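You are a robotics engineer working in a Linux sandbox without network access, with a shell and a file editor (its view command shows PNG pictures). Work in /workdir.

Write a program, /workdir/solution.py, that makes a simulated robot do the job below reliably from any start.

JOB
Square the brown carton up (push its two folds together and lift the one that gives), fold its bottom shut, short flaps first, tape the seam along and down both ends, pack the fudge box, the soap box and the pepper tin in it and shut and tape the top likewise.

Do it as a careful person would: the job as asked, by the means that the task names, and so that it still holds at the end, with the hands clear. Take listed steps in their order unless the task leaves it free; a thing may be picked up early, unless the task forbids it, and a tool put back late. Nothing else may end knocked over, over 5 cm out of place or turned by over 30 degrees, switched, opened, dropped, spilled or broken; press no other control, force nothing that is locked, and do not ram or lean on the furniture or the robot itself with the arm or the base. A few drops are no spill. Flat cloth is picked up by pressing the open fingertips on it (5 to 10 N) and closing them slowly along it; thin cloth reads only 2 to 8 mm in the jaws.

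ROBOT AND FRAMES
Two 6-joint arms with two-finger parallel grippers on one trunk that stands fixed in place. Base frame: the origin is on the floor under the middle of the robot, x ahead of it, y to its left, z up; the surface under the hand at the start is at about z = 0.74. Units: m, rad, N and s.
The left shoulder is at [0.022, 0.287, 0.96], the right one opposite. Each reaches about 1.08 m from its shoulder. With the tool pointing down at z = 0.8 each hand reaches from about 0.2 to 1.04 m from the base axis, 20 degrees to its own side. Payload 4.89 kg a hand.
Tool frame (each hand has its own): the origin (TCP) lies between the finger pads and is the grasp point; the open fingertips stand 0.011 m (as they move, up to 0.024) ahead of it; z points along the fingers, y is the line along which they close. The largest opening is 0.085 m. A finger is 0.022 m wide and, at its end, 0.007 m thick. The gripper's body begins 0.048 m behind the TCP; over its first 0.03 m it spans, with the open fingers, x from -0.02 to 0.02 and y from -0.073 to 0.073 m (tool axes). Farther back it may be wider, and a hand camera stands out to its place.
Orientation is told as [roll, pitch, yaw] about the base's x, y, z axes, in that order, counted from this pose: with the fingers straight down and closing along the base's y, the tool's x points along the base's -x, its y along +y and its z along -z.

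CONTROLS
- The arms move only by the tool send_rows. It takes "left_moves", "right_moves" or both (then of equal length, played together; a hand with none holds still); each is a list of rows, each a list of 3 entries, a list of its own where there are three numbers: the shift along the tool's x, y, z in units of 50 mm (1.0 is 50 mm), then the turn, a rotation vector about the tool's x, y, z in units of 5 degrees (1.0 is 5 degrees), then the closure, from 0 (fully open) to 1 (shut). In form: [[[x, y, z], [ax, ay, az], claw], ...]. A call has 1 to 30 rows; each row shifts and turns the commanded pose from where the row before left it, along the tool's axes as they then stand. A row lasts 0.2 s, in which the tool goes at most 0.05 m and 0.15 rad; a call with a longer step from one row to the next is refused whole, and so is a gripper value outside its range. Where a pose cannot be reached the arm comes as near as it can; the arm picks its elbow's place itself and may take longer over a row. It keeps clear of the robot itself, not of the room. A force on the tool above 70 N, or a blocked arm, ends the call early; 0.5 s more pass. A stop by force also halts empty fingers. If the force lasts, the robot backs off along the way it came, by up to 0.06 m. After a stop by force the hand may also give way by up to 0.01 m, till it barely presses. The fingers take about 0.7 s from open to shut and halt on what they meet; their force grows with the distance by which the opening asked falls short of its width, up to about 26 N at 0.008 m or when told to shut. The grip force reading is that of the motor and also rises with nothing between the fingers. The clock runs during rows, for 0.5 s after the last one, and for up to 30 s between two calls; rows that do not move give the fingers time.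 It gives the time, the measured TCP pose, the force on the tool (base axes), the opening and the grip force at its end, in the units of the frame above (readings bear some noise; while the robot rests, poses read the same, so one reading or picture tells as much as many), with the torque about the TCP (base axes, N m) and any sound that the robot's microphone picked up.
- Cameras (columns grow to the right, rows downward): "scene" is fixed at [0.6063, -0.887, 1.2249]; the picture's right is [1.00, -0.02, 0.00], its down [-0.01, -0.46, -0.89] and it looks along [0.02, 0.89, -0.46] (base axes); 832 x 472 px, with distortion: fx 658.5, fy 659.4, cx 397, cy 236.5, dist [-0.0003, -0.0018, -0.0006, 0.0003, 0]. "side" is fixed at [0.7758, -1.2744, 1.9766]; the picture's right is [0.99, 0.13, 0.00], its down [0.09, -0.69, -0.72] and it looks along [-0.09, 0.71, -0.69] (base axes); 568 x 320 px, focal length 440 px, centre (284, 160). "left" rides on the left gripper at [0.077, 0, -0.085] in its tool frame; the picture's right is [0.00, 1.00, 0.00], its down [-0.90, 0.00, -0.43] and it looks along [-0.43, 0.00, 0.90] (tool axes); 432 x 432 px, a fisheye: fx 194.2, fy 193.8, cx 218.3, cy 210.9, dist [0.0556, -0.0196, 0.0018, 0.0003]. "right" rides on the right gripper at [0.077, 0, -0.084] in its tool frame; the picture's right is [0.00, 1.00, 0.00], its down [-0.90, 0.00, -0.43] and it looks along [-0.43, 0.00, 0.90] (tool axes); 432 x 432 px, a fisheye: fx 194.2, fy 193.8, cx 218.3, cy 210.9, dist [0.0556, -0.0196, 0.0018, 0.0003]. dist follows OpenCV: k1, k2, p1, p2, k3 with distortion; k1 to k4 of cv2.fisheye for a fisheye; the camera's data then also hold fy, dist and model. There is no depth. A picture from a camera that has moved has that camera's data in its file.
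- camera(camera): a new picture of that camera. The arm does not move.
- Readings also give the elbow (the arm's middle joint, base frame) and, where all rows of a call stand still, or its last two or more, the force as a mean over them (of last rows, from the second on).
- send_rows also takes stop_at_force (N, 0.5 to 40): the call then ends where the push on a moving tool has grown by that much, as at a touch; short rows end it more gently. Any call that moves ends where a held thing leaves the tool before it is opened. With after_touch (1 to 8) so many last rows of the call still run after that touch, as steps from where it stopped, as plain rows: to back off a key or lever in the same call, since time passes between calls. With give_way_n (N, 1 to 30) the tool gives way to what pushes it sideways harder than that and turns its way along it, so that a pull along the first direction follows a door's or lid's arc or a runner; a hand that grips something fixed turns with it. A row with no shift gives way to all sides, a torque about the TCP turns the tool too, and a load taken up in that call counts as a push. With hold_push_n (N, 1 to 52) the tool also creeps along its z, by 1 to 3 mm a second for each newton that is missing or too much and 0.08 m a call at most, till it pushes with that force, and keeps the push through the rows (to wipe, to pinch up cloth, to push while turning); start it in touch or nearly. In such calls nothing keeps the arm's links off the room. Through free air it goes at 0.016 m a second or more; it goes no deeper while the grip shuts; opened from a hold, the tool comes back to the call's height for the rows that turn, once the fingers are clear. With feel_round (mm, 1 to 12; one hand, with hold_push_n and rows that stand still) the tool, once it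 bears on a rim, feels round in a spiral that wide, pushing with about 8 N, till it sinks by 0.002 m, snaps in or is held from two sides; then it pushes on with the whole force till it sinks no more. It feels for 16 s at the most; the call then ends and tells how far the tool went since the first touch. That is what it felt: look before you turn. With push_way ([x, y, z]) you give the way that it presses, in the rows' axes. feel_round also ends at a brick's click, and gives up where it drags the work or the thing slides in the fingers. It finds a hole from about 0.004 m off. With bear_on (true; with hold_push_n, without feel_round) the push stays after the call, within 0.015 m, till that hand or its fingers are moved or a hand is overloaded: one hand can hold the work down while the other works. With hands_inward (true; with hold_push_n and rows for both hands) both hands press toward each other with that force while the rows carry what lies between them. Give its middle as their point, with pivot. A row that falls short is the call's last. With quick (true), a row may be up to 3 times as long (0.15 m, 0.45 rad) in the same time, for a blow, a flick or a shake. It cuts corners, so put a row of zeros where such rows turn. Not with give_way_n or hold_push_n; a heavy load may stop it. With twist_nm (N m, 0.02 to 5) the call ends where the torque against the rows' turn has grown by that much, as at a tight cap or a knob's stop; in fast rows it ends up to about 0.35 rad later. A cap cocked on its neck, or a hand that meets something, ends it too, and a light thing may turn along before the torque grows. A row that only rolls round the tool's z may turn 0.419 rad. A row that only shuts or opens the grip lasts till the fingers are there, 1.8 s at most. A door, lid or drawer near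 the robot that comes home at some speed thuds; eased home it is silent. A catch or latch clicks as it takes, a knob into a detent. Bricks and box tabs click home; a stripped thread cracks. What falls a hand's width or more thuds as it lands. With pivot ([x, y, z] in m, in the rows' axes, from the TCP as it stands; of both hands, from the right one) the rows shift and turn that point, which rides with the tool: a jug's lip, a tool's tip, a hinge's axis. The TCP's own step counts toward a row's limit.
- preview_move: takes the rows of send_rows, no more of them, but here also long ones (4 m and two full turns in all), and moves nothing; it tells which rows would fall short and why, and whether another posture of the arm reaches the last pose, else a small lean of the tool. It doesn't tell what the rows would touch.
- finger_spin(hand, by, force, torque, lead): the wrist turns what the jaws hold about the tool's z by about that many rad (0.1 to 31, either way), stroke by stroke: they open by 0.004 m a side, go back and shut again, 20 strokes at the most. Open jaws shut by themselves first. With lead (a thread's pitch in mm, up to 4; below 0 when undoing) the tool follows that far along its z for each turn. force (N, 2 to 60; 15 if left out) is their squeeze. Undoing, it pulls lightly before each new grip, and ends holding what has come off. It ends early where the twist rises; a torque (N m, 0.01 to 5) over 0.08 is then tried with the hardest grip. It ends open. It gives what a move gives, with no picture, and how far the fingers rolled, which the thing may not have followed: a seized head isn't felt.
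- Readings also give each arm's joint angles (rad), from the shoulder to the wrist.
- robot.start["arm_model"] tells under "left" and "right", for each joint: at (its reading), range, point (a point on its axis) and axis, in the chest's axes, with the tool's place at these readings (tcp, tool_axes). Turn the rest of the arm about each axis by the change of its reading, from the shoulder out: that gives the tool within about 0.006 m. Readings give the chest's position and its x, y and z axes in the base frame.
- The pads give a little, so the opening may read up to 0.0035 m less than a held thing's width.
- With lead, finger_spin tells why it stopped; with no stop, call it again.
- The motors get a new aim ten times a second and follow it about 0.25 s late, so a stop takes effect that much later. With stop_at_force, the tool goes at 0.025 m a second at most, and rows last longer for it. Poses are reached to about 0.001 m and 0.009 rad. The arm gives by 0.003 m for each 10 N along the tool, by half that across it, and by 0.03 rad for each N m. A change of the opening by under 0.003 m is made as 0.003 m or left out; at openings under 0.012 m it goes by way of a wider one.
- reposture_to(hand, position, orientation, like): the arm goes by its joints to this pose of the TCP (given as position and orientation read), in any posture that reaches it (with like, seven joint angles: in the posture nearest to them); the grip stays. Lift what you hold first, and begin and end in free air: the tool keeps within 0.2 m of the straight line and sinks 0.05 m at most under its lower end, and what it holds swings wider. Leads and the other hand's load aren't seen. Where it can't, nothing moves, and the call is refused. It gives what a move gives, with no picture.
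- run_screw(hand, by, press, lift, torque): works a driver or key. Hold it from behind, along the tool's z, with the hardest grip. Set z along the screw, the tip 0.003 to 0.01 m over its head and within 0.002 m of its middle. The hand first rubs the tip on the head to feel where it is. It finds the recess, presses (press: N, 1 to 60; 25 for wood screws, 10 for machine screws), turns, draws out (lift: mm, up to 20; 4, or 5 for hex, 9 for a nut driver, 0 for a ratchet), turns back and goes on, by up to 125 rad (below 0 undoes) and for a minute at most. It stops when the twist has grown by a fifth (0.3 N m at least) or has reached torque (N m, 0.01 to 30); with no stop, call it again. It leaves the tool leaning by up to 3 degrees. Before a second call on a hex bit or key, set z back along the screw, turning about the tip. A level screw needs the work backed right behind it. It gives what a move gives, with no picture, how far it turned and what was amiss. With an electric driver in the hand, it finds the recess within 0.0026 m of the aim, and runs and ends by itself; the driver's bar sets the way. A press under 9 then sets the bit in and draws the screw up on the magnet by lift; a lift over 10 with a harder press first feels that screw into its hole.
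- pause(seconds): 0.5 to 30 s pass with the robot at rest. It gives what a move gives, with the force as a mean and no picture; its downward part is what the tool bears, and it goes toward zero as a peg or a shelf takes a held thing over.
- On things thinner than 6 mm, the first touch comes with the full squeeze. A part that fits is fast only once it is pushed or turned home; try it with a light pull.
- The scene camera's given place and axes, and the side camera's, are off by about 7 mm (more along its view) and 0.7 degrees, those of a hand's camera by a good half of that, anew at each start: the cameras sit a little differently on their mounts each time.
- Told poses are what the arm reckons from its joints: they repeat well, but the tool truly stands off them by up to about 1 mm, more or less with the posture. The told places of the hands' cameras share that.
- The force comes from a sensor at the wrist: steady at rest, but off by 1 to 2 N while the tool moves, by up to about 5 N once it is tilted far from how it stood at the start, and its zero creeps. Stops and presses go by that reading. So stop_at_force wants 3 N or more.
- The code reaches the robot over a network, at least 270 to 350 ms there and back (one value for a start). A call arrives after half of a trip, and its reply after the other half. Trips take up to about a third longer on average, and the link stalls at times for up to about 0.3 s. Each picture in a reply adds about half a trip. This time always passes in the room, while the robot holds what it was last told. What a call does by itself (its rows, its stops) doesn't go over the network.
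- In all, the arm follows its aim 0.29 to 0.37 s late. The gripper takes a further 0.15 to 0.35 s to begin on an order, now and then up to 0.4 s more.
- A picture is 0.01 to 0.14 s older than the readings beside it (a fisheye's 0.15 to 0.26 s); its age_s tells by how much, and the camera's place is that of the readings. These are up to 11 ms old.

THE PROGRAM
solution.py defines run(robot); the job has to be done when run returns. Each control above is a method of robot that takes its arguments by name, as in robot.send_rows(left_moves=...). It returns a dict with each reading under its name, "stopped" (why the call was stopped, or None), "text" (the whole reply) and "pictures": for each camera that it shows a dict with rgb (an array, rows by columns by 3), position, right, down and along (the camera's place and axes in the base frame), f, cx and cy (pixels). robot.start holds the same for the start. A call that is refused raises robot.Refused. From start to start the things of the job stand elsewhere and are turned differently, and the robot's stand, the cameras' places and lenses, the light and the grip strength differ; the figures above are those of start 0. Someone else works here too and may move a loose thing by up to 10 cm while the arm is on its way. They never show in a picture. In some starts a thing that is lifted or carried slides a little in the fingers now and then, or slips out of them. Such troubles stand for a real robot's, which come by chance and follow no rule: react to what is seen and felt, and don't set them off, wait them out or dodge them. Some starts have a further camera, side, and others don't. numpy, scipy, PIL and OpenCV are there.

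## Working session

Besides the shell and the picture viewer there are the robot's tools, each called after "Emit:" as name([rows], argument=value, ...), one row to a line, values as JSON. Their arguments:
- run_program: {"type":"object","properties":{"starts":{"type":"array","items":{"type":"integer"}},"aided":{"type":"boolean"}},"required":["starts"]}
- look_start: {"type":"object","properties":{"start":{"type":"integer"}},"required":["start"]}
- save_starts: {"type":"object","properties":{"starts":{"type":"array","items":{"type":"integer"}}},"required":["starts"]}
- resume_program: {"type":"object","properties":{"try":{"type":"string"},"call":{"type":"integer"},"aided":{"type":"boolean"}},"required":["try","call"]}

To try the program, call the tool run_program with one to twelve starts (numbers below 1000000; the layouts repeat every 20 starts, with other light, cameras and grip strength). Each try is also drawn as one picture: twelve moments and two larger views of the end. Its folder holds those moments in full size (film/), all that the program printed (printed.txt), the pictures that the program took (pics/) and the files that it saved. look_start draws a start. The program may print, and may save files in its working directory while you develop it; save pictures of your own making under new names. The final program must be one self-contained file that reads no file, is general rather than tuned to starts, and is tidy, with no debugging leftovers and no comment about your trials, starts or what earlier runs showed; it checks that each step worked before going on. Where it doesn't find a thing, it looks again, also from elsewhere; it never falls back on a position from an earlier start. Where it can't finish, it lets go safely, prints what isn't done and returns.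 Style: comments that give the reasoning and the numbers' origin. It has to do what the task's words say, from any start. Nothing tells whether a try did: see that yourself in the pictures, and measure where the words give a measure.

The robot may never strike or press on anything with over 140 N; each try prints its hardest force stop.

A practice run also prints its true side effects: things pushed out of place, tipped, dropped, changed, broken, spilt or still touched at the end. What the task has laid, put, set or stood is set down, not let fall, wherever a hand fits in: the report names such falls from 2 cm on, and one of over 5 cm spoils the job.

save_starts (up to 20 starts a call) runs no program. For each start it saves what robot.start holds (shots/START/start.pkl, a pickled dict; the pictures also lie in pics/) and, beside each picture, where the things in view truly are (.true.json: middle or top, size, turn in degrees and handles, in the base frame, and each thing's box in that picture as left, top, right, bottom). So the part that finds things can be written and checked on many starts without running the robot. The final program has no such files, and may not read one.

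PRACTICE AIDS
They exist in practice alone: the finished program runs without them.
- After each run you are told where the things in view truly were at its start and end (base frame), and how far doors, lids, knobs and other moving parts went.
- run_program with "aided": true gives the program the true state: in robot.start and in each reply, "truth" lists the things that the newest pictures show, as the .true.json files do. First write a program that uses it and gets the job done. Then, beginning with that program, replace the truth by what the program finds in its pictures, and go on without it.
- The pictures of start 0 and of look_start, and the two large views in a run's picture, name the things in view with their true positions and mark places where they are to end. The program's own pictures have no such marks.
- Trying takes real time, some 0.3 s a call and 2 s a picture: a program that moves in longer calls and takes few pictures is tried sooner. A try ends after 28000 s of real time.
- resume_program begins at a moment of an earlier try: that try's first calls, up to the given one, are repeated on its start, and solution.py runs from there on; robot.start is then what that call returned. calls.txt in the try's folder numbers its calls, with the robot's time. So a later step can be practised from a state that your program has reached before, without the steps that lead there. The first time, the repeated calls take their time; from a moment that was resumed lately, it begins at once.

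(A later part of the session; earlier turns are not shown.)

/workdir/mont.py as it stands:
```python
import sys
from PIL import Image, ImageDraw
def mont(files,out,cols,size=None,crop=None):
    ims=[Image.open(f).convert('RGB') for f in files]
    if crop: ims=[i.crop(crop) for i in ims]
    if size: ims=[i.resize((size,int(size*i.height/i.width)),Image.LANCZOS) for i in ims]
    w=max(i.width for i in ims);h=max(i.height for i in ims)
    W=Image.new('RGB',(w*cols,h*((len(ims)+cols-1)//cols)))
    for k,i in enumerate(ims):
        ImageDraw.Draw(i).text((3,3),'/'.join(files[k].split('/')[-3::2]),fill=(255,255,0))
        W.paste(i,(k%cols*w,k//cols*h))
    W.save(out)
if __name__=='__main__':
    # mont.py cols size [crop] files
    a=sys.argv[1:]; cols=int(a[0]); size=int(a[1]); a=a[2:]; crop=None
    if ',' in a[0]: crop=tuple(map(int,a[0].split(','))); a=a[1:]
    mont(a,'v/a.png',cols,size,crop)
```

```bash
cd /workdir; D=$(ls -d runs/* | tail -1); cat $D/printed.txt | sed -E 's/ [A-Za-z][bt]f-?0//g' | cut -c1-200 | sed -n 10,24p; tail -1 $D/calls.txt; python3 mont.py 3 600 $(ls $D/pics/*side.png | tail -3)
```

```text
120 52.4 Bw61 lw119 rw119 [0.63, -0.014, 0.742] -45.0 0 FL [-0.1 -0.6 -0.4] FR [ 0.1 -1.4  0.6]
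137 54.5 Bw45 lw135 rw135 [0.629, -0.012, 0.742] -45.0 0 FL [-0.2  0.  -0.3] FR [ 1.8 -3.7  7. ]
 75.3 Bw45 lw135 rw135 [0.629, -0.012, 0.742] -45.0 0 FL [ 0.   0.  -0.5] FR [ 1.3 -2.1  7.2]
110 78.3 Bw71 lw109 rw109 [0.629, -0.012, 0.742] -45.0 0 FL [ 0.1 -0.3 -0.4] FR [-0.2 -0.1  0. ]
95 80.5 Bw85 lw95 rw95 [0.629, -0.012, 0.742] -45.0 0 FL [ 0.  -0.2 -0.8] FR [-0.6  0.   0. ]
free 83.7 Bw86 lw94 rw94 [0.629, -0.012, 0.742] -45.0 0 FL [-0.3 -0.2 -0.3] FR [-0.3 -0.1 -0.9]
beside 93.5 Bw86 lw94 rw94 [0.629, -0.012, 0.742] -45.0 0 FL [-0.2 -1.3  0.2] FR [ 0.7 -3.1 -2.6]
squeezed 96.2 Bw91 lbf4 lw89 rbf6 rw89 [0.629, -0.013, 0.742] -45.0 0 FL [-13.2  10.1   0.1] FR [ 13.6 -14.2  -3.1]
lifted 99.3 Bw91 lbf4 lw90 rbf6 rw89 [0.628, -0.013, 0.833] -45.0 0 FL [-14.6  10.8  -1.1] FR [ 14.5 -15.2  -3. ]
turned 105.0 Bw90 lbf5 lw90 rbf5 rw90 [0.6, -0.101, 0.921] -45.0 90 FL [-14.1  12.6   0.7] FR [ 13.1 -12.5  -1.8]
  ! 109.2 touch
down 109.2 Bw90 lbf2 lw90 rbf5 rw90 [0.6, -0.1, 0.877] -45.0 90 FL [-2.4  1.3 -0.2] FR [ 2.  -1.9 -0.2]
 109.2 l p[0.5679 0.0612 0.8792] dp[0. 0. 0.] F[-2.4  1.3 -0.2] T[-0.03 -0.1   0.13] o0.0851 g0.4 r p[ 0.7608 -0.1363  0.8812] dp[0. 0. 0.] F[ 2.  -1.9 -0.2] T[ 0.11  0.09 -0.12] o0.0851 g0.0
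released 111.4 Bw90 lbf1 lw90 rbf1 rw90 [0.6, -0.1, 0.876] -45.0 90 FL [-0.4 -0.1 -0.7] FR [0.6 0.8 0. ]
flipped 113.4 Bw90 lbf1 lw90 rbf1 rw90 [0.6, -0.1, 0.876] -45.0 90 FL [-0.4 -0.4 -0.6] FR [ 0.  -0.8 -0.7]
57 137.3 s camera
```

View /workdir/v/a.png

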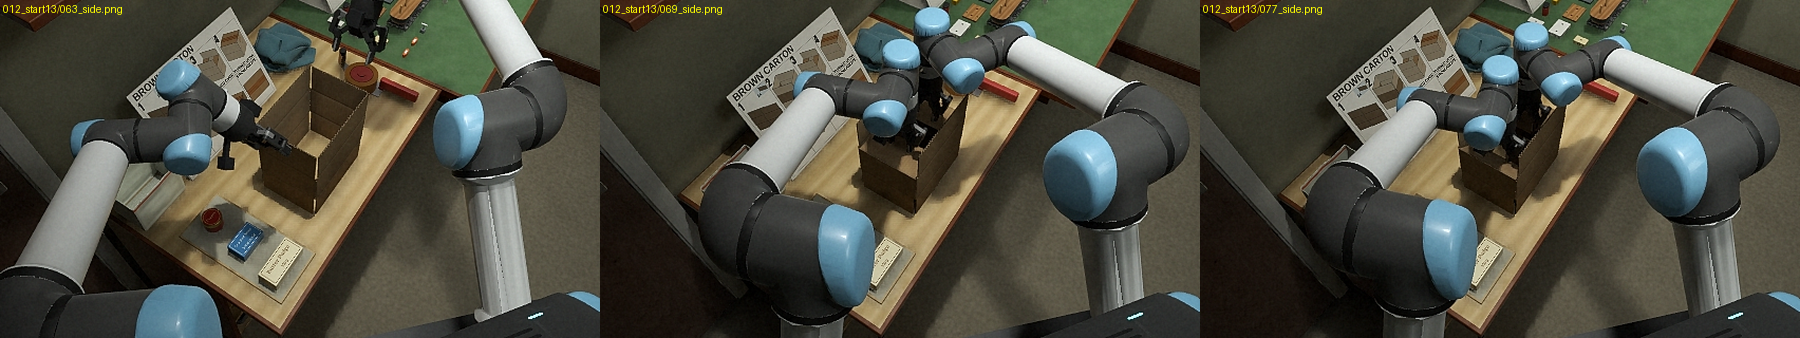

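```bash
cd /workdir; ls; cat head.py; cat bot.py
```

```text
__pycache__
bot.py
cam.py
head.py
kin.py
lib.py
mont.py
pics
runs
shots
solution.py
start0
t_flip.py
v
import sys; sys.path.insert(0,'/workdir')
from bot import *
import numpy as np, time
from scipy.spatial.transform import Rotation as Rot
from kin import *
Z=np.array([0,0,1.])
def unit(v): v=np.asarray(v,float); return v/np.linalg.norm(v)
def tool(z,x):
    z=unit(z); x=unit(np.asarray(x,float)-z*(z@x)); return np.c_[x,np.cross(z,x),z]
def rpy2R(o): return Rot.from_euler('xyz',o).as_matrix()@R0
def rv(R): return Rot.from_matrix(R).as_rotvec()
def ex(v): return Rot.from_rotvec(v).as_matrix()
np.set_printoptions(precision=4,suppress=True,linewidth=200)
class Bot:
    def __init__(s,robot):
        s.robot=robot; s.r=robot.start; s.cmd={}; s.claw={}
        for h in ('left','right'):
            s.cmd[h]=s.pose(h); s.claw[h]=1.0 if s.r[h+'_grasp_force']>8 else float(np.clip(1-s.r[h+'_opening']/.085,0,1))
    def pose(s,h): return np.array(s.r[h+'_position'],float),rpy2R(s.r[h+'_orientation'])
    def F(s,h): return np.array(s.r[h+'_ft_force'])
    def T(s,h): return np.array(s.r[h+'_ft_torque'])
    def q(s,h): return np.array(s.r[h+'_joint angles'])[[0,1,3,4,5,6]]
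    def play(s,paths,**o):
        n=max(len(p) for p in paths.values())
        for i in range(0,n,30):
            a={}
            for h,P in paths.items():
                P=list(P)+[P[-1]]*(n-len(P)); p,R=s.cmd[h]; rows=[]
                for w in P[i:i+30]:
                    if len(w)>2: s.claw[h]=float(w[2])
                    rows.append([(R.T@(w[0]-p)/.05).tolist(),(np.degrees(rv(R.T@w[1]))/5).tolist(),s.claw[h]]); p,R=w[0],w[1]
                a[h+'_moves']=rows; s.cmd[h]=(np.array(p),R)
            s.r=s.robot.send_rows(**a,**o)
            odd=[l for l in s.r['text'].split('\n') if not l.startswith(('clock','left_','right_','stops so far','hardest press','chest','left joints','right joints'))]
            if odd: print('  !',s.r['clock'],[o[:130] for o in odd if 'as much as was asked' not in o] or 'touch')
            if s.r['stopped'] or any('out of reach' in l for l in odd):
                for h in (s.cmd if 'limit' in str(s.r['stopped']) else paths): s.cmd[h]=s.pose(h)
                return False
        return True
    def line(s,a,b,n):
        w=rv(a[1].T@b[1])
        return [(a[0]+(b[0]-a[0])*k/n,a[1]@ex(w*k/n))+tuple(b[2:]) for k in range(1,n+1)]
    def go(s,step=.04,turn=.13,**k):
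        t={h:k.pop(h) for h in ('left','right') if h in k}
        t={h:(v if isinstance(v,list) else [v]) for h,v in t.items()}
        cur={h:s.cmd[h] for h in t}; P={h:[] for h in t}
        for i in range(max(len(v) for v in t.values())):
            nx={h:v[min(i,len(v)-1)] for h,v in t.items()}
            n=int(np.ceil(max(max(np.linalg.norm(nx[h][0]-cur[h][0])/step,np.linalg.norm(rv(cur[h][1].T@nx[h][1]))/turn,.1) for h in t)))
            for h in t: P[h]+=s.line(cur[h],nx[h],n)
            cur=nx
        return s.play(P,**k)
    def shift(s,h,d,**k): return s.go(**{h:(s.cmd[h][0]+np.array(d),s.cmd[h][1])},**k)
    def grip(s,**c): return s.play({h:[s.cmd[h]+(v,)] for h,v in c.items()})
    def rest(s,t=.5): s.r=s.robot.pause(seconds=t)
    def pic(s,c):
        r=s.robot.camera(camera=c); s.truth={t['name']:t for t in r.get('truth',[])}; return r['pictures'][c]
    def show(s,tag='',hs=('left','right')):
        print(tag,s.r['clock'],*[f"{h[0]} p{s.pose(h)[0]} dp{(1000*(s.pose(h)[0]-s.cmd[h][0])).round(1)} F{s.F(h)} T{s.T(h)} o{s.r[h+'_opening']} g{s.r[h+'_grasp_force']}" for h in hs])
    def angles(s,tag='',c=None):
        if c: s.pic(c)
        else: s.truth={t['name']:t for t in s.r.get('truth',[])}
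        print(tag,' '.join(sorted(''.join(w[0] for w in k.split()[2:]).replace('b','B',k.split()[2]=='back')+'%.1f'%t['now'] for k,t in s.truth.items() if 'now' in t)),{k:v for k,v in s.truth.get('brown carton',{}).items() if k in('centre','yaw','tilt')})

def st(b,tag=''):
    t={t['name']:t for t in b.r['truth']}
    print(tag,b.r['clock'],' '.join(sorted(''.join(w[0] for w in k.split()[2:]).replace('b','B',k.split()[2]=='back')+'%.0f'%v['now'] for k,v in t.items() if 'now' in v)),*[v for k,v in t.get('brown carton',{}).items() if k in('centre','yaw','tilt')],'FL',b.F('left'),'FR',b.F('right'))
def look_R(cam,target,up):
    a=unit(np.array(target,float)-cam); d=-np.array(up,float); d=unit(d-a*(d@a))
    C=np.array([[0,1,0],[-.903,0,-.43],[-.43,0,.903]]).T
    R=Rot.from_matrix(np.c_[np.cross(d,a),d,a]@C.T).as_matrix()
    return cam-R@np.array([.077,0,-.085]),R
```

```bash
cd /workdir; cat solution.py; cat kin.py; cat cam.py; cat mont.py; ls runs
```

```text
import sys; sys.path.insert(0,'/workdir')
from bot import *
def run(robot):
    b=Bot(robot)
    c=np.array([0.633,-0.018,0.74]); a=np.radians(-45); X=np.array([np.cos(a),np.sin(a),0]); Y=np.cross(Z,X)
    RR=b.cmd['right'][1]; p0=b.cmd['right'][0]; pl,RL=b.cmd['left']
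    b.pic('scene')
    b.shift('right',-.026*X,step=.003); st(b,'pre')
    F0=p0-.011*X; F0[2]=.74+.0125; P=F0-.17*X; P[2]=.7435
    def arc(al):
        pre=np.interp(al,[3,6,15,30,45,70,85,100,120],[.026,.024,.012,.004,.002,.003,.005,.005,.002])
        lam=np.radians(np.interp(al,[20,80,135],[0,45,55])); a=np.radians(al)
        rad=np.cos(a)*X+np.sin(a)*Z; n=np.cos(lam)*X+np.sin(lam)*Z
        F=P+(.17-pre)*rad+n*np.interp(al,[3,45],[0,.0035])
        Q=ex(-Y*lam)
        return F+Q@(p0-F0),Q@RR
    def sweep(a0,a1):
        b.play({'right':[arc(al) for al in np.linspace(a0,a1,int(abs(a1-a0)/3)+2)[1:]]}); st(b,a1)
    sweep(3,12); sweep(12,30); sweep(30,45)
    e=pl-.011*X-.0212*Z
    def lean(d): Q=ex(-Y*np.radians(d)); return e+Q@(pl-e)+.022*(1-np.cos(np.radians(d)))*X-.003*Z,Q@RL
    b.go(left=lean(14),step=.01); st(b,'lean')
    sweep(45,60); sweep(60,75); sweep(75,88)
    b.pic('scene')
    b.shift('left',-.015*X+.02*Z,step=.005); st(b,'left off')
    b.go(left=[(b.cmd['left'][0]-.05*X+.15*Z,b.cmd['left'][1]),(b.cmd['left'][0]-.22*X+.25*Z,RL)])
    sweep(88,120); sweep(120,137); b.rest(20); st(b); sweep(137,110); sweep(110,95)
    b.shift('right',.03*(X+Z),step=.004); st(b,'free')
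    b.go(right=[(b.cmd['right'][0]+.08*X+.08*Z,b.cmd['right'][1]),(c+.22*X+.3*Z,RR)])
    t={t['name']:t for t in b.r['truth']}
    C=np.array(t['brown carton']['centre']); C[2]=.74+.0885
    flip(b,C,X,np.array([.66,-.04,.74+.136]))
    b.pic('scene'); b.pic('side'); st(b,'flipped')
    t={t['name']:t for t in b.r['truth']}
    C=(np.array(t['brown carton left wall']['centre'])+t['brown carton right wall']['centre'])/2
    def fl(ph,r=.062,dz=0):
        o={}; p=np.radians(ph)
        for h,sg in (('left',-1),('right',1)):
            e=C+sg*X*(.1218-r*np.sin(p)+.002*np.cos(p))+Z*(.0465+r*np.cos(p)+.002*np.sin(p))
            o[h]=(e+sg*X*.011*np.clip((90-ph)/10,-1,1)+(.0212+dz)*Z,tool(-Z,sg*X),.45)
        return o
    def sw(a0,a1):
        L=[fl(a) for a in np.linspace(a0,a1,int(abs(a1-a0)/6)+2)[1:]]
        b.play({h:[l[h] for l in L] for h in L[0]}); st(b,a1)
    b.go(**fl(-25,dz=.08)); b.go(**fl(-25),step=.02)
    sw(-25,45); sw(45,90); b.pic('side'); sw(90,60); sw(60,10); sw(10,100); sw(100,115); sw(115,130);b.pic('side')
def flip(b,C,X,C1,ph0=-70):
    Y=np.cross(Z,X); be=np.radians(22)
    def P(C,ph,out,back=0):
        o={}
        for h,sg in (('left',-1),('right',1)):
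            pp=np.radians(ph+(25 if h=='left' else 0)); up=np.cos(pp)*Z+np.sin(pp)*Y
            z=-(np.cos(be)*up+np.sin(be)*sg*X); R=tool(z,sg*X)
            o[h]=(C+sg*X*(.1235+out)-R@[-.011,0,.011]+back*Z,R,0)
        return o
    b.go(**P(C,-20,.04,.2)); b.go(**P(C,ph0,.04,.12)); b.go(**P(C,ph0,.03),step=.02); st(b,'beside')
    b.go(**P(C,ph0,-.005),step=.004); st(b,'squeezed')
    H=C.copy(); H[2]=.74+.18; b.go(**P(H,ph0,-.005),step=.01); st(b,'lifted')
    H=C1.copy(); H[2]=.74+.18; b.go(**P(H,ph0+90,-.005),turn=.07); st(b,'turned'); b.pic('scene')
    b.go(**P(C1+.01*Z,ph0+90,-.005),step=.01)
    b.go(**P(C1-.01*Z,ph0+90,-.005),step=.003,stop_at_force=4); st(b,'down'); b.show()
    b.go(**{h:(b.cmd[h][0]+sg*.03*X,b.cmd[h][1]) for h,sg in (('left',-1),('right',1))},step=.005); st(b,'released')
    b.go(**P(C1,0,.04,.17))
import numpy as np
from scipy.spatial.transform import Rotation as Rot
R0=np.diag([-1.,1.,-1.])
def rot(axis,a):
    x,y,z=axis; K=np.array([[0,-z,y],[z,0,-x],[-y,x,0.]])
    return np.eye(3)+np.sin(a)*K+(1-np.cos(a))*K@K
class Arm:
    def __init__(s,start,h):
        m=start['arm_model'][h]; keep=[0,1,3,4,5,6]
        c=np.array(start['chest position'])
        s.at=np.array(m['at'])[keep]; s.rng=np.array(m['range'])[keep]
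        s.pt=np.array(m['point'])[keep]+c; s.ax=np.array(m['axis'])[keep]; s.ax/=np.linalg.norm(s.ax,axis=1)[:,None]
        s.tcp=np.array(m['tcp'])+c; s.R=np.array(m['tool_axes']).T
    def fk(s,q):
        R=np.eye(3);t=np.zeros(3);P=[];A=[]
        for p,a,d in zip(s.pt,s.ax,q-s.at):
            P.append(R@p+t);A.append(R@a)
            Q=rot(a,d); t=t+R@(p-Q@p); R=R@Q
        return R@s.tcp+t,R@s.R,np.array(P),np.array(A)
    def ik(s,p,R,q,it=30):
        q=np.array(q,float)
        for i in range(it):
            p0,Rc,P,A=s.fk(q)
            e=np.r_[p-p0,0.3*Rot.from_matrix(R@Rc.T).as_rotvec()]
            if np.linalg.norm(e)<1e-4: break
            J=np.r_[np.cross(A,p0-P).T,0.3*A.T]
            d=J.T@np.linalg.solve(J@J.T+1e-4*np.eye(6),e)
            q=np.clip(q+d*min(1,0.4/np.abs(d).max()),s.rng[:,0],s.rng[:,1])
        return q,np.linalg.norm(e)
    def balls(s,q):
        p,R,P,A=s.fk(q)
        lat=unit_(P[4]-P[3]); w=unit_(P[5]-P[4]); z=R[:,2]
        segs=[(P[1],P[2]+.131*lat,.06,5),(P[2]+.131*lat,P[2],.06,2),(P[2],P[3],.045,8),(P[3]-.02*lat,P[4],.047,4),(P[4]-.02*w,P[5],.047,4),(P[5]-.02*z,p-.11*z,.045,5)]
        out=[np.c_[np.linspace(a,b,n),np.full(n,r)] for a,b,r,n in segs]
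        out.append([np.r_[p+R@[.08,0,-.09],.025],np.r_[p+R@[0,.04,-.06],.03],np.r_[p+R@[0,-.04,-.06],.03]])
        return np.vstack(out)
def unit_(v): return v/np.linalg.norm(v)
def gap(a,b): return (np.linalg.norm(a[:,None,:3]-b[None,:,:3],axis=2)-a[:,None,3]-b[None,:,3]).min()
import numpy as np, cv2, json
from PIL import Image
def load(f):
    p=json.load(open(f.replace('.png','.json'))); p={k:(np.array(v) if isinstance(v,list) else v) for k,v in p.items()}
    p['rgb']=np.array(Image.open(f).convert('RGB')); return p
def project(pic,P):
    d=np.asarray(P,float)-pic['position']
    x,y,z=d@pic['right'],d@pic['down'],d@pic['along']
    k=pic.get('dist',np.zeros(5))
    if pic.get('model')=='fisheye':
        r=np.hypot(x,y)+1e-12; t=np.arctan2(r,z); t2=t*t
        s=t*(1+t2*(k[0]+t2*(k[1]+t2*(k[2]+t2*k[3]))))/r
        a,b=x*s,y*s
    else:
        z=np.maximum(z,1e-3); a,b=x/z,y/z; r2=np.minimum(a*a+b*b,4)
        s=1+r2*(k[0]+r2*(k[1]+r2*k[4]))
        a,b=a*s+2*k[2]*a*b+k[3]*(r2+2*a*a),b*s+k[2]*(r2+2*b*b)+2*k[3]*a*b
    return np.stack([pic['cx']+pic['f']*a,pic['cy']+pic.get('fy',pic['f'])*b],-1)
def ortho(pic,o,ex,ey,xr,yr,res):
    X,Y=np.meshgrid(np.arange(xr[0],xr[1],res),np.arange(yr[1],yr[0],-res))
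    uv=project(pic,np.array(o)+X[...,None]*ex+Y[...,None]*ey).astype(np.float32)
    return cv2.remap(pic['rgb'],uv[...,0],uv[...,1],cv2.INTER_CUBIC)
def grid(im,xr,yr,res,step=0.02):
    im=im.copy()
    for x in np.arange(np.ceil(xr[0]/step)*step,xr[1],step):
        c=int(round((x-xr[0])/res)); im[::3,c:c+1]=(0,255,255); cv2.putText(im,'%d'%round(x*1000),(c+2,10),0,.35,(255,255,255))
    for y in np.arange(np.ceil(yr[0]/step)*step,yr[1],step):
        c=int(round((yr[1]-y)/res)); im[c:c+1,::3]=(0,255,255); cv2.putText(im,'%d'%round(y*1000),(2,c-2),0,.35,(255,255,255))
    return im
import sys
from PIL import Image, ImageDraw
def mont(files,out,cols,size=None,crop=None):
    ims=[Image.open(f).convert('RGB') for f in files]
    if crop: ims=[i.crop(crop) for i in ims]
    if size: ims=[i.resize((size,int(size*i.height/i.width)),Image.LANCZOS) for i in ims]
    w=max(i.width for i in ims);h=max(i.height for i in ims)
    W=Image.new('RGB',(w*cols,h*((len(ims)+cols-1)//cols)))
    for k,i in enumerate(ims):
        ImageDraw.Draw(i).text((3,3),'/'.join(files[k].split('/')[-3::2]),fill=(255,255,0))
        W.paste(i,(k%cols*w,k//cols*h))
    W.save(out)
if __name__=='__main__':
    # mont.py cols size [crop] files
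    a=sys.argv[1:]; cols=int(a[0]); size=int(a[1]); a=a[2:]; crop=None
    if ',' in a[0]: crop=tuple(map(int,a[0].split(','))); a=a[1:]
    mont(a,'v/a.png',cols,size,crop)
002_start13
003_start6
004_start13
005_start13
006_start13
007_start13
008_start13
009_start13
010_start13
011_start13
012_start13
```

View /workdir/start0/pics/000_scene.png

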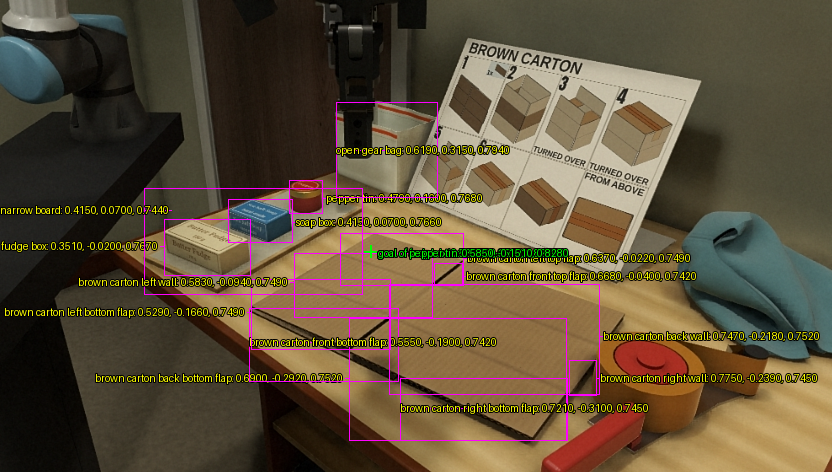

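```bash
cd /workdir; ls runs/012_start13 runs/012_start13/pics runs/012_start13/film; cat runs/012_start13/calls.txt | cut -c1-150; cat runs/012_start13/printed.txt | cut -c1-250
```

```text
runs/012_start13:
calls.txt
film
film.png
pics
printed.txt
solution.py

runs/012_start13/film:
00_25s.png
01_34s.png
02_40s.png
03_49s.png
04_75s.png
05_87s.png
06_93s.png
07_105s.png
08_111s.png
09_122s.png
10_130s.png
11_138s.png

runs/012_start13/pics:
021_scene.json
021_scene.png
032_scene.json
032_scene.png
056_scene.json
056_scene.png
062_scene.json
062_scene.png
063_side.json
063_side.png
069_side.json
069_side.png
077_side.json
077_side.png
1 5.5 s send_rows
2 8.1 s send_rows
3 9.4 s pause
4 10.6 s send_rows
5 11.8 s send_rows
6 13.0 s send_rows
7 14.1 s send_rows
8 15.3 s send_rows
9 18.1 s send_rows
10 19.4 s pause
11 20.5 s send_rows
12 22.3 s send_rows
13 25.1 s send_rows
14 26.4 s pause
15 26.8 s camera
16 29.7 s send_rows
17 31.5 s send_rows
18 33.9 s send_rows
19 36.0 s send_rows
20 37.4 s send_rows
21 39.6 s send_rows
22 41.8 s send_rows
23 43.7 s send_rows
24 44.0 s camera
25 46.4 s send_rows
26 49.2 s send_rows
27 52.4 s send_rows
28 54.5 s send_rows
29 75.3 s pause
30 78.3 s send_rows
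31 80.5 s send_rows
32 83.7 s send_rows
33 86.6 s send_rows
34 88.6 s send_rows
35 91.1 s send_rows
36 93.5 s send_rows
37 96.2 s send_rows
38 99.3 s send_rows
39 105.0 s send_rows
40 105.3 s camera
41 107.2 s send_rows
42 109.2 s send_rows
43 111.4 s send_rows
44 113.4 s send_rows
45 113.7 s camera
46 114.2 s camera
47 116.3 s send_rows
48 118.3 s send_rows
49 121.7 s send_rows
50 124.2 s send_rows
51 124.5 s camera
52 126.9 s send_rows
53 129.7 s send_rows
54 133.8 s send_rows
55 135.4 s send_rows
56 137.0 s send_rows
57 137.3 s camera
pre 29.7 Bbf0 Btf0 Bw177 lbf0 ltf0 lw3 rbf-0 rtf-0 rw3 [0.624, -0.01, 0.742] -45.0 0 FL [-22.7  23.    8.8] FR [ 26.2 -25.6   0.7]
12 31.5 Bbf0 Btf0 Bw169 lbf0 ltf0 lw11 rbf-0 rtf-0 rw11 [0.626, -0.012, 0.742] -45.0 0 FL [-16.4  16.9   6.2] FR [ 14.  -13.6   1. ]
30 33.9 Bbf0 Btf0 Bw152 lbf0 ltf0 lw28 rbf-0 rtf-0 rw28 [0.63, -0.015, 0.742] -45.0 0 FL [-5.7  5.9  1.3] FR [ 5.  -5.4  0.8]
45 36.0 Bbf0 Btf0 Bw136 ftf0 lbf0 ltf0 lw44 rbf-0 rtf-0 rw44 [0.632, -0.017, 0.742] -45.0 0 FL [-3.4  3.5 -0.2] FR [ 3.3 -3.9  1.1]
lean 37.4 Bbf0 Btf0 Bw136 ftf0 lbf0 ltf0 lw44 rbf-0 rtf-0 rw44 [0.632, -0.017, 0.743] -45.0 1 FL [-2.7  1.6 -0.1] FR [ 2.4 -3.1  1.1]
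60 39.6 Bbf0 Btf0 Bw120 ftf0 lbf0 ltf0 lw60 rbf-0 rtf-0 rw60 [0.632, -0.017, 0.743] -45.0 1 FL [-2.7  2.5 -0.4] FR [ 3.9 -2.6  4. ]
75 41.8 Bbf0 Btf0 Bw105 ftf0 lbf0 ltf0 lw75 rbf-0 rtf-0 rw75 [0.633, -0.017, 0.744] -45.0 1 FL [-2.8  3.7  0. ] FR [ 1.7 -2.8  7.6]
88 43.7 Bbf0 Btf0 Bw91 ftf0 lbf0 ltf0 lw89 rbf-0 rtf-0 rw89 [0.637, -0.021, 0.744] -45.0 1 FL [-10.1  11.   -0.9] FR [ 7.7 -9.5 11.6]
left off 46.4 Bbf0 Btf0 Bw89 ftf0 lbf0 ltf0 lw91 rbf-0 rtf-0 rw91 [0.637, -0.021, 0.742] -45.0 0 FL [-0.2 -0.1 -0.3] FR [ 1.5 -0.7  4.2]
120 52.4 Bbf0 Btf0 Bw61 fbf0 ftf0 lbf0 ltf0 lw119 rbf-0 rtf-0 rw119 [0.63, -0.014, 0.742] -45.0 0 FL [-0.1 -0.6 -0.4] FR [ 0.1 -1.4  0.6]
137 54.5 Bbf0 Btf0 Bw45 fbf0 ftf0 lbf0 ltf0 lw135 rbf-0 rtf-0 rw135 [0.629, -0.012, 0.742] -45.0 0 FL [-0.2  0.  -0.3] FR [ 1.8 -3.7  7. ]
 75.3 Bbf0 Btf0 Bw45 fbf0 ftf0 lbf-0 ltf-0 lw135 rbf-0 rtf-0 rw135 [0.629, -0.012, 0.742] -45.0 0 FL [ 0.   0.  -0.5] FR [ 1.3 -2.1  7.2]
110 78.3 Bbf0 Btf0 Bw71 fbf0 ftf0 lbf-0 ltf-0 lw109 rbf-0 rtf-0 rw109 [0.629, -0.012, 0.742] -45.0 0 FL [ 0.1 -0.3 -0.4] FR [-0.2 -0.1  0. ]
95 80.5 Bbf0 Btf0 Bw85 fbf0 ftf0 lbf-0 ltf-0 lw95 rbf0 rtf0 rw95 [0.629, -0.012, 0.742] -45.0 0 FL [ 0.  -0.2 -0.8] FR [-0.6  0.   0. ]
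free 83.7 Bbf0 Btf0 Bw86 fbf0 ftf0 lbf-0 lw94 rbf0 rtf0 rw94 [0.629, -0.012, 0.742] -45.0 0 FL [-0.3 -0.2 -0.3] FR [-0.3 -0.1 -0.9]
beside 93.5 Bbf0 Btf0 Bw86 fbf0 lbf-0 ltf-0 lw94 rbf0 rtf0 rw94 [0.629, -0.012, 0.742] -45.0 0 FL [-0.2 -1.3  0.2] FR [ 0.7 -3.1 -2.6]
squeezed 96.2 Bbf0 Btf0 Bw91 fbf0 lbf4 ltf-0 lw89 rbf6 rtf0 rw89 [0.629, -0.013, 0.742] -45.0 0 FL [-13.2  10.1   0.1] FR [ 13.6 -14.2  -3.1]
lifted 99.3 Bbf0 Btf0 Bw91 fbf0 ftf0 lbf4 ltf-0 lw90 rbf6 rtf0 rw89 [0.628, -0.013, 0.833] -45.0 0 FL [-14.6  10.8  -1.1] FR [ 14.5 -15.2  -3. ]
turned 105.0 Bbf0 Btf0 Bw90 fbf0 ftf0 lbf5 ltf-0 lw90 rbf5 rtf0 rw90 [0.6, -0.101, 0.921] -45.0 90 FL [-14.1  12.6   0.7] FR [ 13.1 -12.5  -1.8]
  ! 109.2 touch
down 109.2 Bbf0 Btf0 Bw90 fbf0 ftf0 lbf2 ltf-0 lw90 rbf5 rtf0 rw90 [0.6, -0.1, 0.877] -45.0 90 FL [-2.4  1.3 -0.2] FR [ 2.  -1.9 -0.2]
 109.2 l p[0.5679 0.0612 0.8792] dp[0. 0. 0.] F[-2.4  1.3 -0.2] T[-0.03 -0.1   0.13] o0.0851 g0.4 r p[ 0.7608 -0.1363  0.8812] dp[0. 0. 0.] F[ 2.  -1.9 -0.2] T[ 0.11  0.09 -0.12] o0.0851 g0.0
released 111.4 Bbf0 Btf0 Bw90 fbf0 lbf1 ltf-0 lw90 rbf1 rtf0 rw90 [0.6, -0.1, 0.876] -45.0 90 FL [-0.4 -0.1 -0.7] FR [0.6 0.8 0. ]
flipped 113.4 Bbf0 Bw90 fbf0 ftf0 lbf1 ltf-0 lw90 rbf1 rtf0 rw90 [0.6, -0.1, 0.876] -45.0 90 FL [-0.4 -0.4 -0.6] FR [ 0.  -0.8 -0.7]
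45 121.7 Bbf0 Btf0 Bw90 fbf0 ftf0 lbf44 ltf-0 lw90 rbf43 rtf0 rw90 [0.6, -0.1, 0.876] -45.0 90 FL [-3.9  2.6  2.2] FR [ 3.  -3.5  1.5]
90 124.2 Bbf0 Btf0 Bw90 fbf0 ftf0 lbf89 ltf-0 lw90 rbf89 rtf-0 rw90 [0.6, -0.1, 0.876] -45.0 90 FL [-1.3  1.5  2.7] FR [ 0.9 -1.2  2.8]
60 126.9 Bbf0 Btf0 Bw90 fbf0 ftf0 lbf60 ltf-0 lw90 rbf60 rtf-0 rw90 [0.6, -0.1, 0.876] -45.0 90 FL [-0.3  0.6  0.3] FR [-0.2 -0.4  0.6]
10 129.7 Bbf0 Btf0 Bw90 fbf0 ftf0 lbf46 ltf-0 lw90 rbf46 rtf-0 rw90 [0.6, -0.1, 0.876] -45.0 90 FL [-0.3 -0.3 -0.1] FR [-0.2  0.3  0.1]
100 133.8 Bbf0 Btf0 Bw90 fbf0 ftf0 lbf99 ltf-0 lw90 rbf100 rtf-0 rw90 [0.6, -0.1, 0.876] -45.0 90 FL [-9.   8.1  3.7] FR [ 8.5 -7.6  3.8]
115 135.4 Bbf0 Btf0 Bw90 fbf0 ftf0 lbf114 ltf-0 lw90 rbf114 rtf-0 rw90 [0.6, -0.1, 0.876] -45.0 90 FL [-1.1  0.7  2.7] FR [ 1.2 -1.   4.5]
130 137.0 Bbf0 Btf0 Bw90 fbf0 ftf0 lbf128 ltf-0 lw90 rbf129 rtf-0 rw90 [0.6, -0.099, 0.876] -45.0 90 FL [ 1.8 -2.3  1.6] FR [-1.1  1.1  2.7]
```

```bash
cd /workdir; cat runs/009_start13/solution.py; cat runs/007_start13/solution.py | head -60; ls runs/009_start13/pics runs/007_start13/pics runs/006_start13/pics runs/005_start13/pics v; cat runs/009_start13/calls.txt | tail -30
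```

```text
import sys; sys.path.insert(0,'/workdir')
from bot import *
def run(robot):
    b=Bot(robot)
    c=np.array([0.633,-0.018,0.74]); a=np.radians(-45); X=np.array([np.cos(a),np.sin(a),0]); Y=np.cross(Z,X)
    g=np.array([0.936,-0.301,0.769]); u=Y; v=-X
    G=np.c_[u,v,Z]
    Rt=tool(np.array([1,0,-1.]),np.array([1,0,1.])); pt=np.array([-.052,-.017,0.002])  # tool in gun frame
    roll=np.array([.141,-.054,0])
    b.go(right=[(g+G@pt+.15*Z,G@Rt,.4)]); print(b.q('right'))
    b.pic('right')
    b.go(right=(g+G@pt,G@Rt),step=.015); b.rest(); b.show('at',['right'])
    b.grip(right=1); b.rest(); b.show('grip',['right']); b.pic('right')
    b.shift('right',.05*Z,step=.008); b.rest(1); b.show('lift',['right']); b.pic('right')
    def gp(r,th):
        # roller middle at r; th: direction (deg, gun frame) of straight down
        t=np.radians(th); w=-Y; u=np.cos(t)*-Z-np.sin(t)*X; G=np.c_[u,np.cross(w,u),w]
        return r+G@(pt-roll),G@Rt
    b.shift('right',.15*Z,step=.02)
    r0=c+.25*X+.06*Z
    b.go(right=gp(r0+.05*Z,0),turn=.08); b.rest(1); b.show('down',['right']); print(b.q('right'))
    b.go(left=look_R(c+.0*X+.02*Y+.2*Z,c+.2*X,Z+X))
    b.pic('left'); b.pic('right'); b.pic('scene')
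    b.go(right=gp(r0-.02*Z,0),step=.02)
    b.shift('right',-.04*Z,step=.003,stop_at_force=4); b.show('touch',['right'])
    b.shift('right',-.003*Z); b.show('press',['right']); b.pic('left')
    for k in range(5):
        b.shift('right',-.015*X,step=.004); b.show('drag',['right']); print(b.r['truth'][0])
    b.pic('left'); b.pic('right'); b.pic('scene')
import sys; sys.path.insert(0,'/workdir')
from bot import *
def run(robot):
    b=Bot(robot)
    c=np.array([0.633,-0.018,0.74]); a=np.radians(-45); X=np.array([np.cos(a),np.sin(a),0]); Y=np.cross(Z,X)
    RR=b.cmd['right'][1]; p0=b.cmd['right'][0]
    b.pic('scene')
    b.shift('right',-.026*X,step=.003); st(b,'pre')
    def arc(al):
        pre=np.interp(al,[3,6,15,30,60],[.026,.024,.012,.005,.002])
        al=np.radians(al); return p0+.17*((np.cos(al)-1)*X+(np.sin(al)-np.sin(np.radians(3)))*Z)-pre*X
    for a0,a1 in ((3,6),(6,12),(12,24),(24,44),(44,66),(66,90)):
        b.play({'right':[(arc(al),RR) for al in np.linspace(a0,a1,9)[1:]]}); st(b,a1)
    b.pic('scene')
    b.shift('right',.1*X,step=.01); st(b,'released')
    b.rest(5); st(b)
runs/005_start13/pics:
023_scene.json
023_scene.png
025_scene.json
025_scene.png
027_scene.json
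027_scene.png
029_scene.json
029_scene.png
031_scene.json
031_scene.png

runs/006_start13/pics:
021_left.json
021_left.png
022_right.json
022_right.png
023_scene.json
023_scene.png

runs/007_start13/pics:
021_scene.json
021_scene.png
032_scene.json
032_scene.png

runs/009_start13/pics:
000_left.json
000_left.png
000_right.json
000_right.png
000_scene.json
000_scene.png
000_side.json
000_side.png
002_right.json
002_right.png
008_right.json
008_right.png
012_right.json
012_right.png
020_left.json
020_left.png
021_right.json
021_right.png
022_scene.json
022_scene.png
027_left.json
027_left.png
034_left.json
034_left.png
035_right.json
035_right.png
036_scene.json
036_scene.png

v:
a.png
g0.png
g1.png
g2.png
g3.png
1 4.7 s send_rows
2 5.0 s camera
3 8.3 s send_rows
4 9.6 s pause
5 11.4 s send_rows
6 12.7 s pause
7 13.0 s camera
8 15.5 s send_rows
9 17.3 s pause
10 17.6 s camera
11 20.4 s send_rows
12 27.3 s send_rows
13 30.3 s send_rows
14 32.1 s pause
15 37.9 s send_rows
16 38.2 s camera
17 38.6 s camera
18 39.1 s camera
19 41.0 s send_rows
20 43.7 s send_rows
21 44.9 s send_rows
22 45.2 s camera
23 47.2 s send_rows
24 48.9 s send_rows
25 50.7 s send_rows
26 52.5 s send_rows
27 54.3 s send_rows
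28 54.6 s camera
29 55.0 s camera
30 55.5 s camera
```

View /workdir/runs/012_start13/pics/077_side.png

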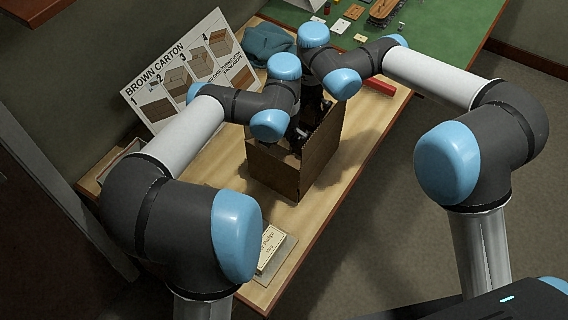

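```bash
cd /workdir; python mont.py 3 560 runs/009_start13/pics/{002_right,020_left,021_right,027_left,034_left,036_scene}.png
```

```text
(no output)
```

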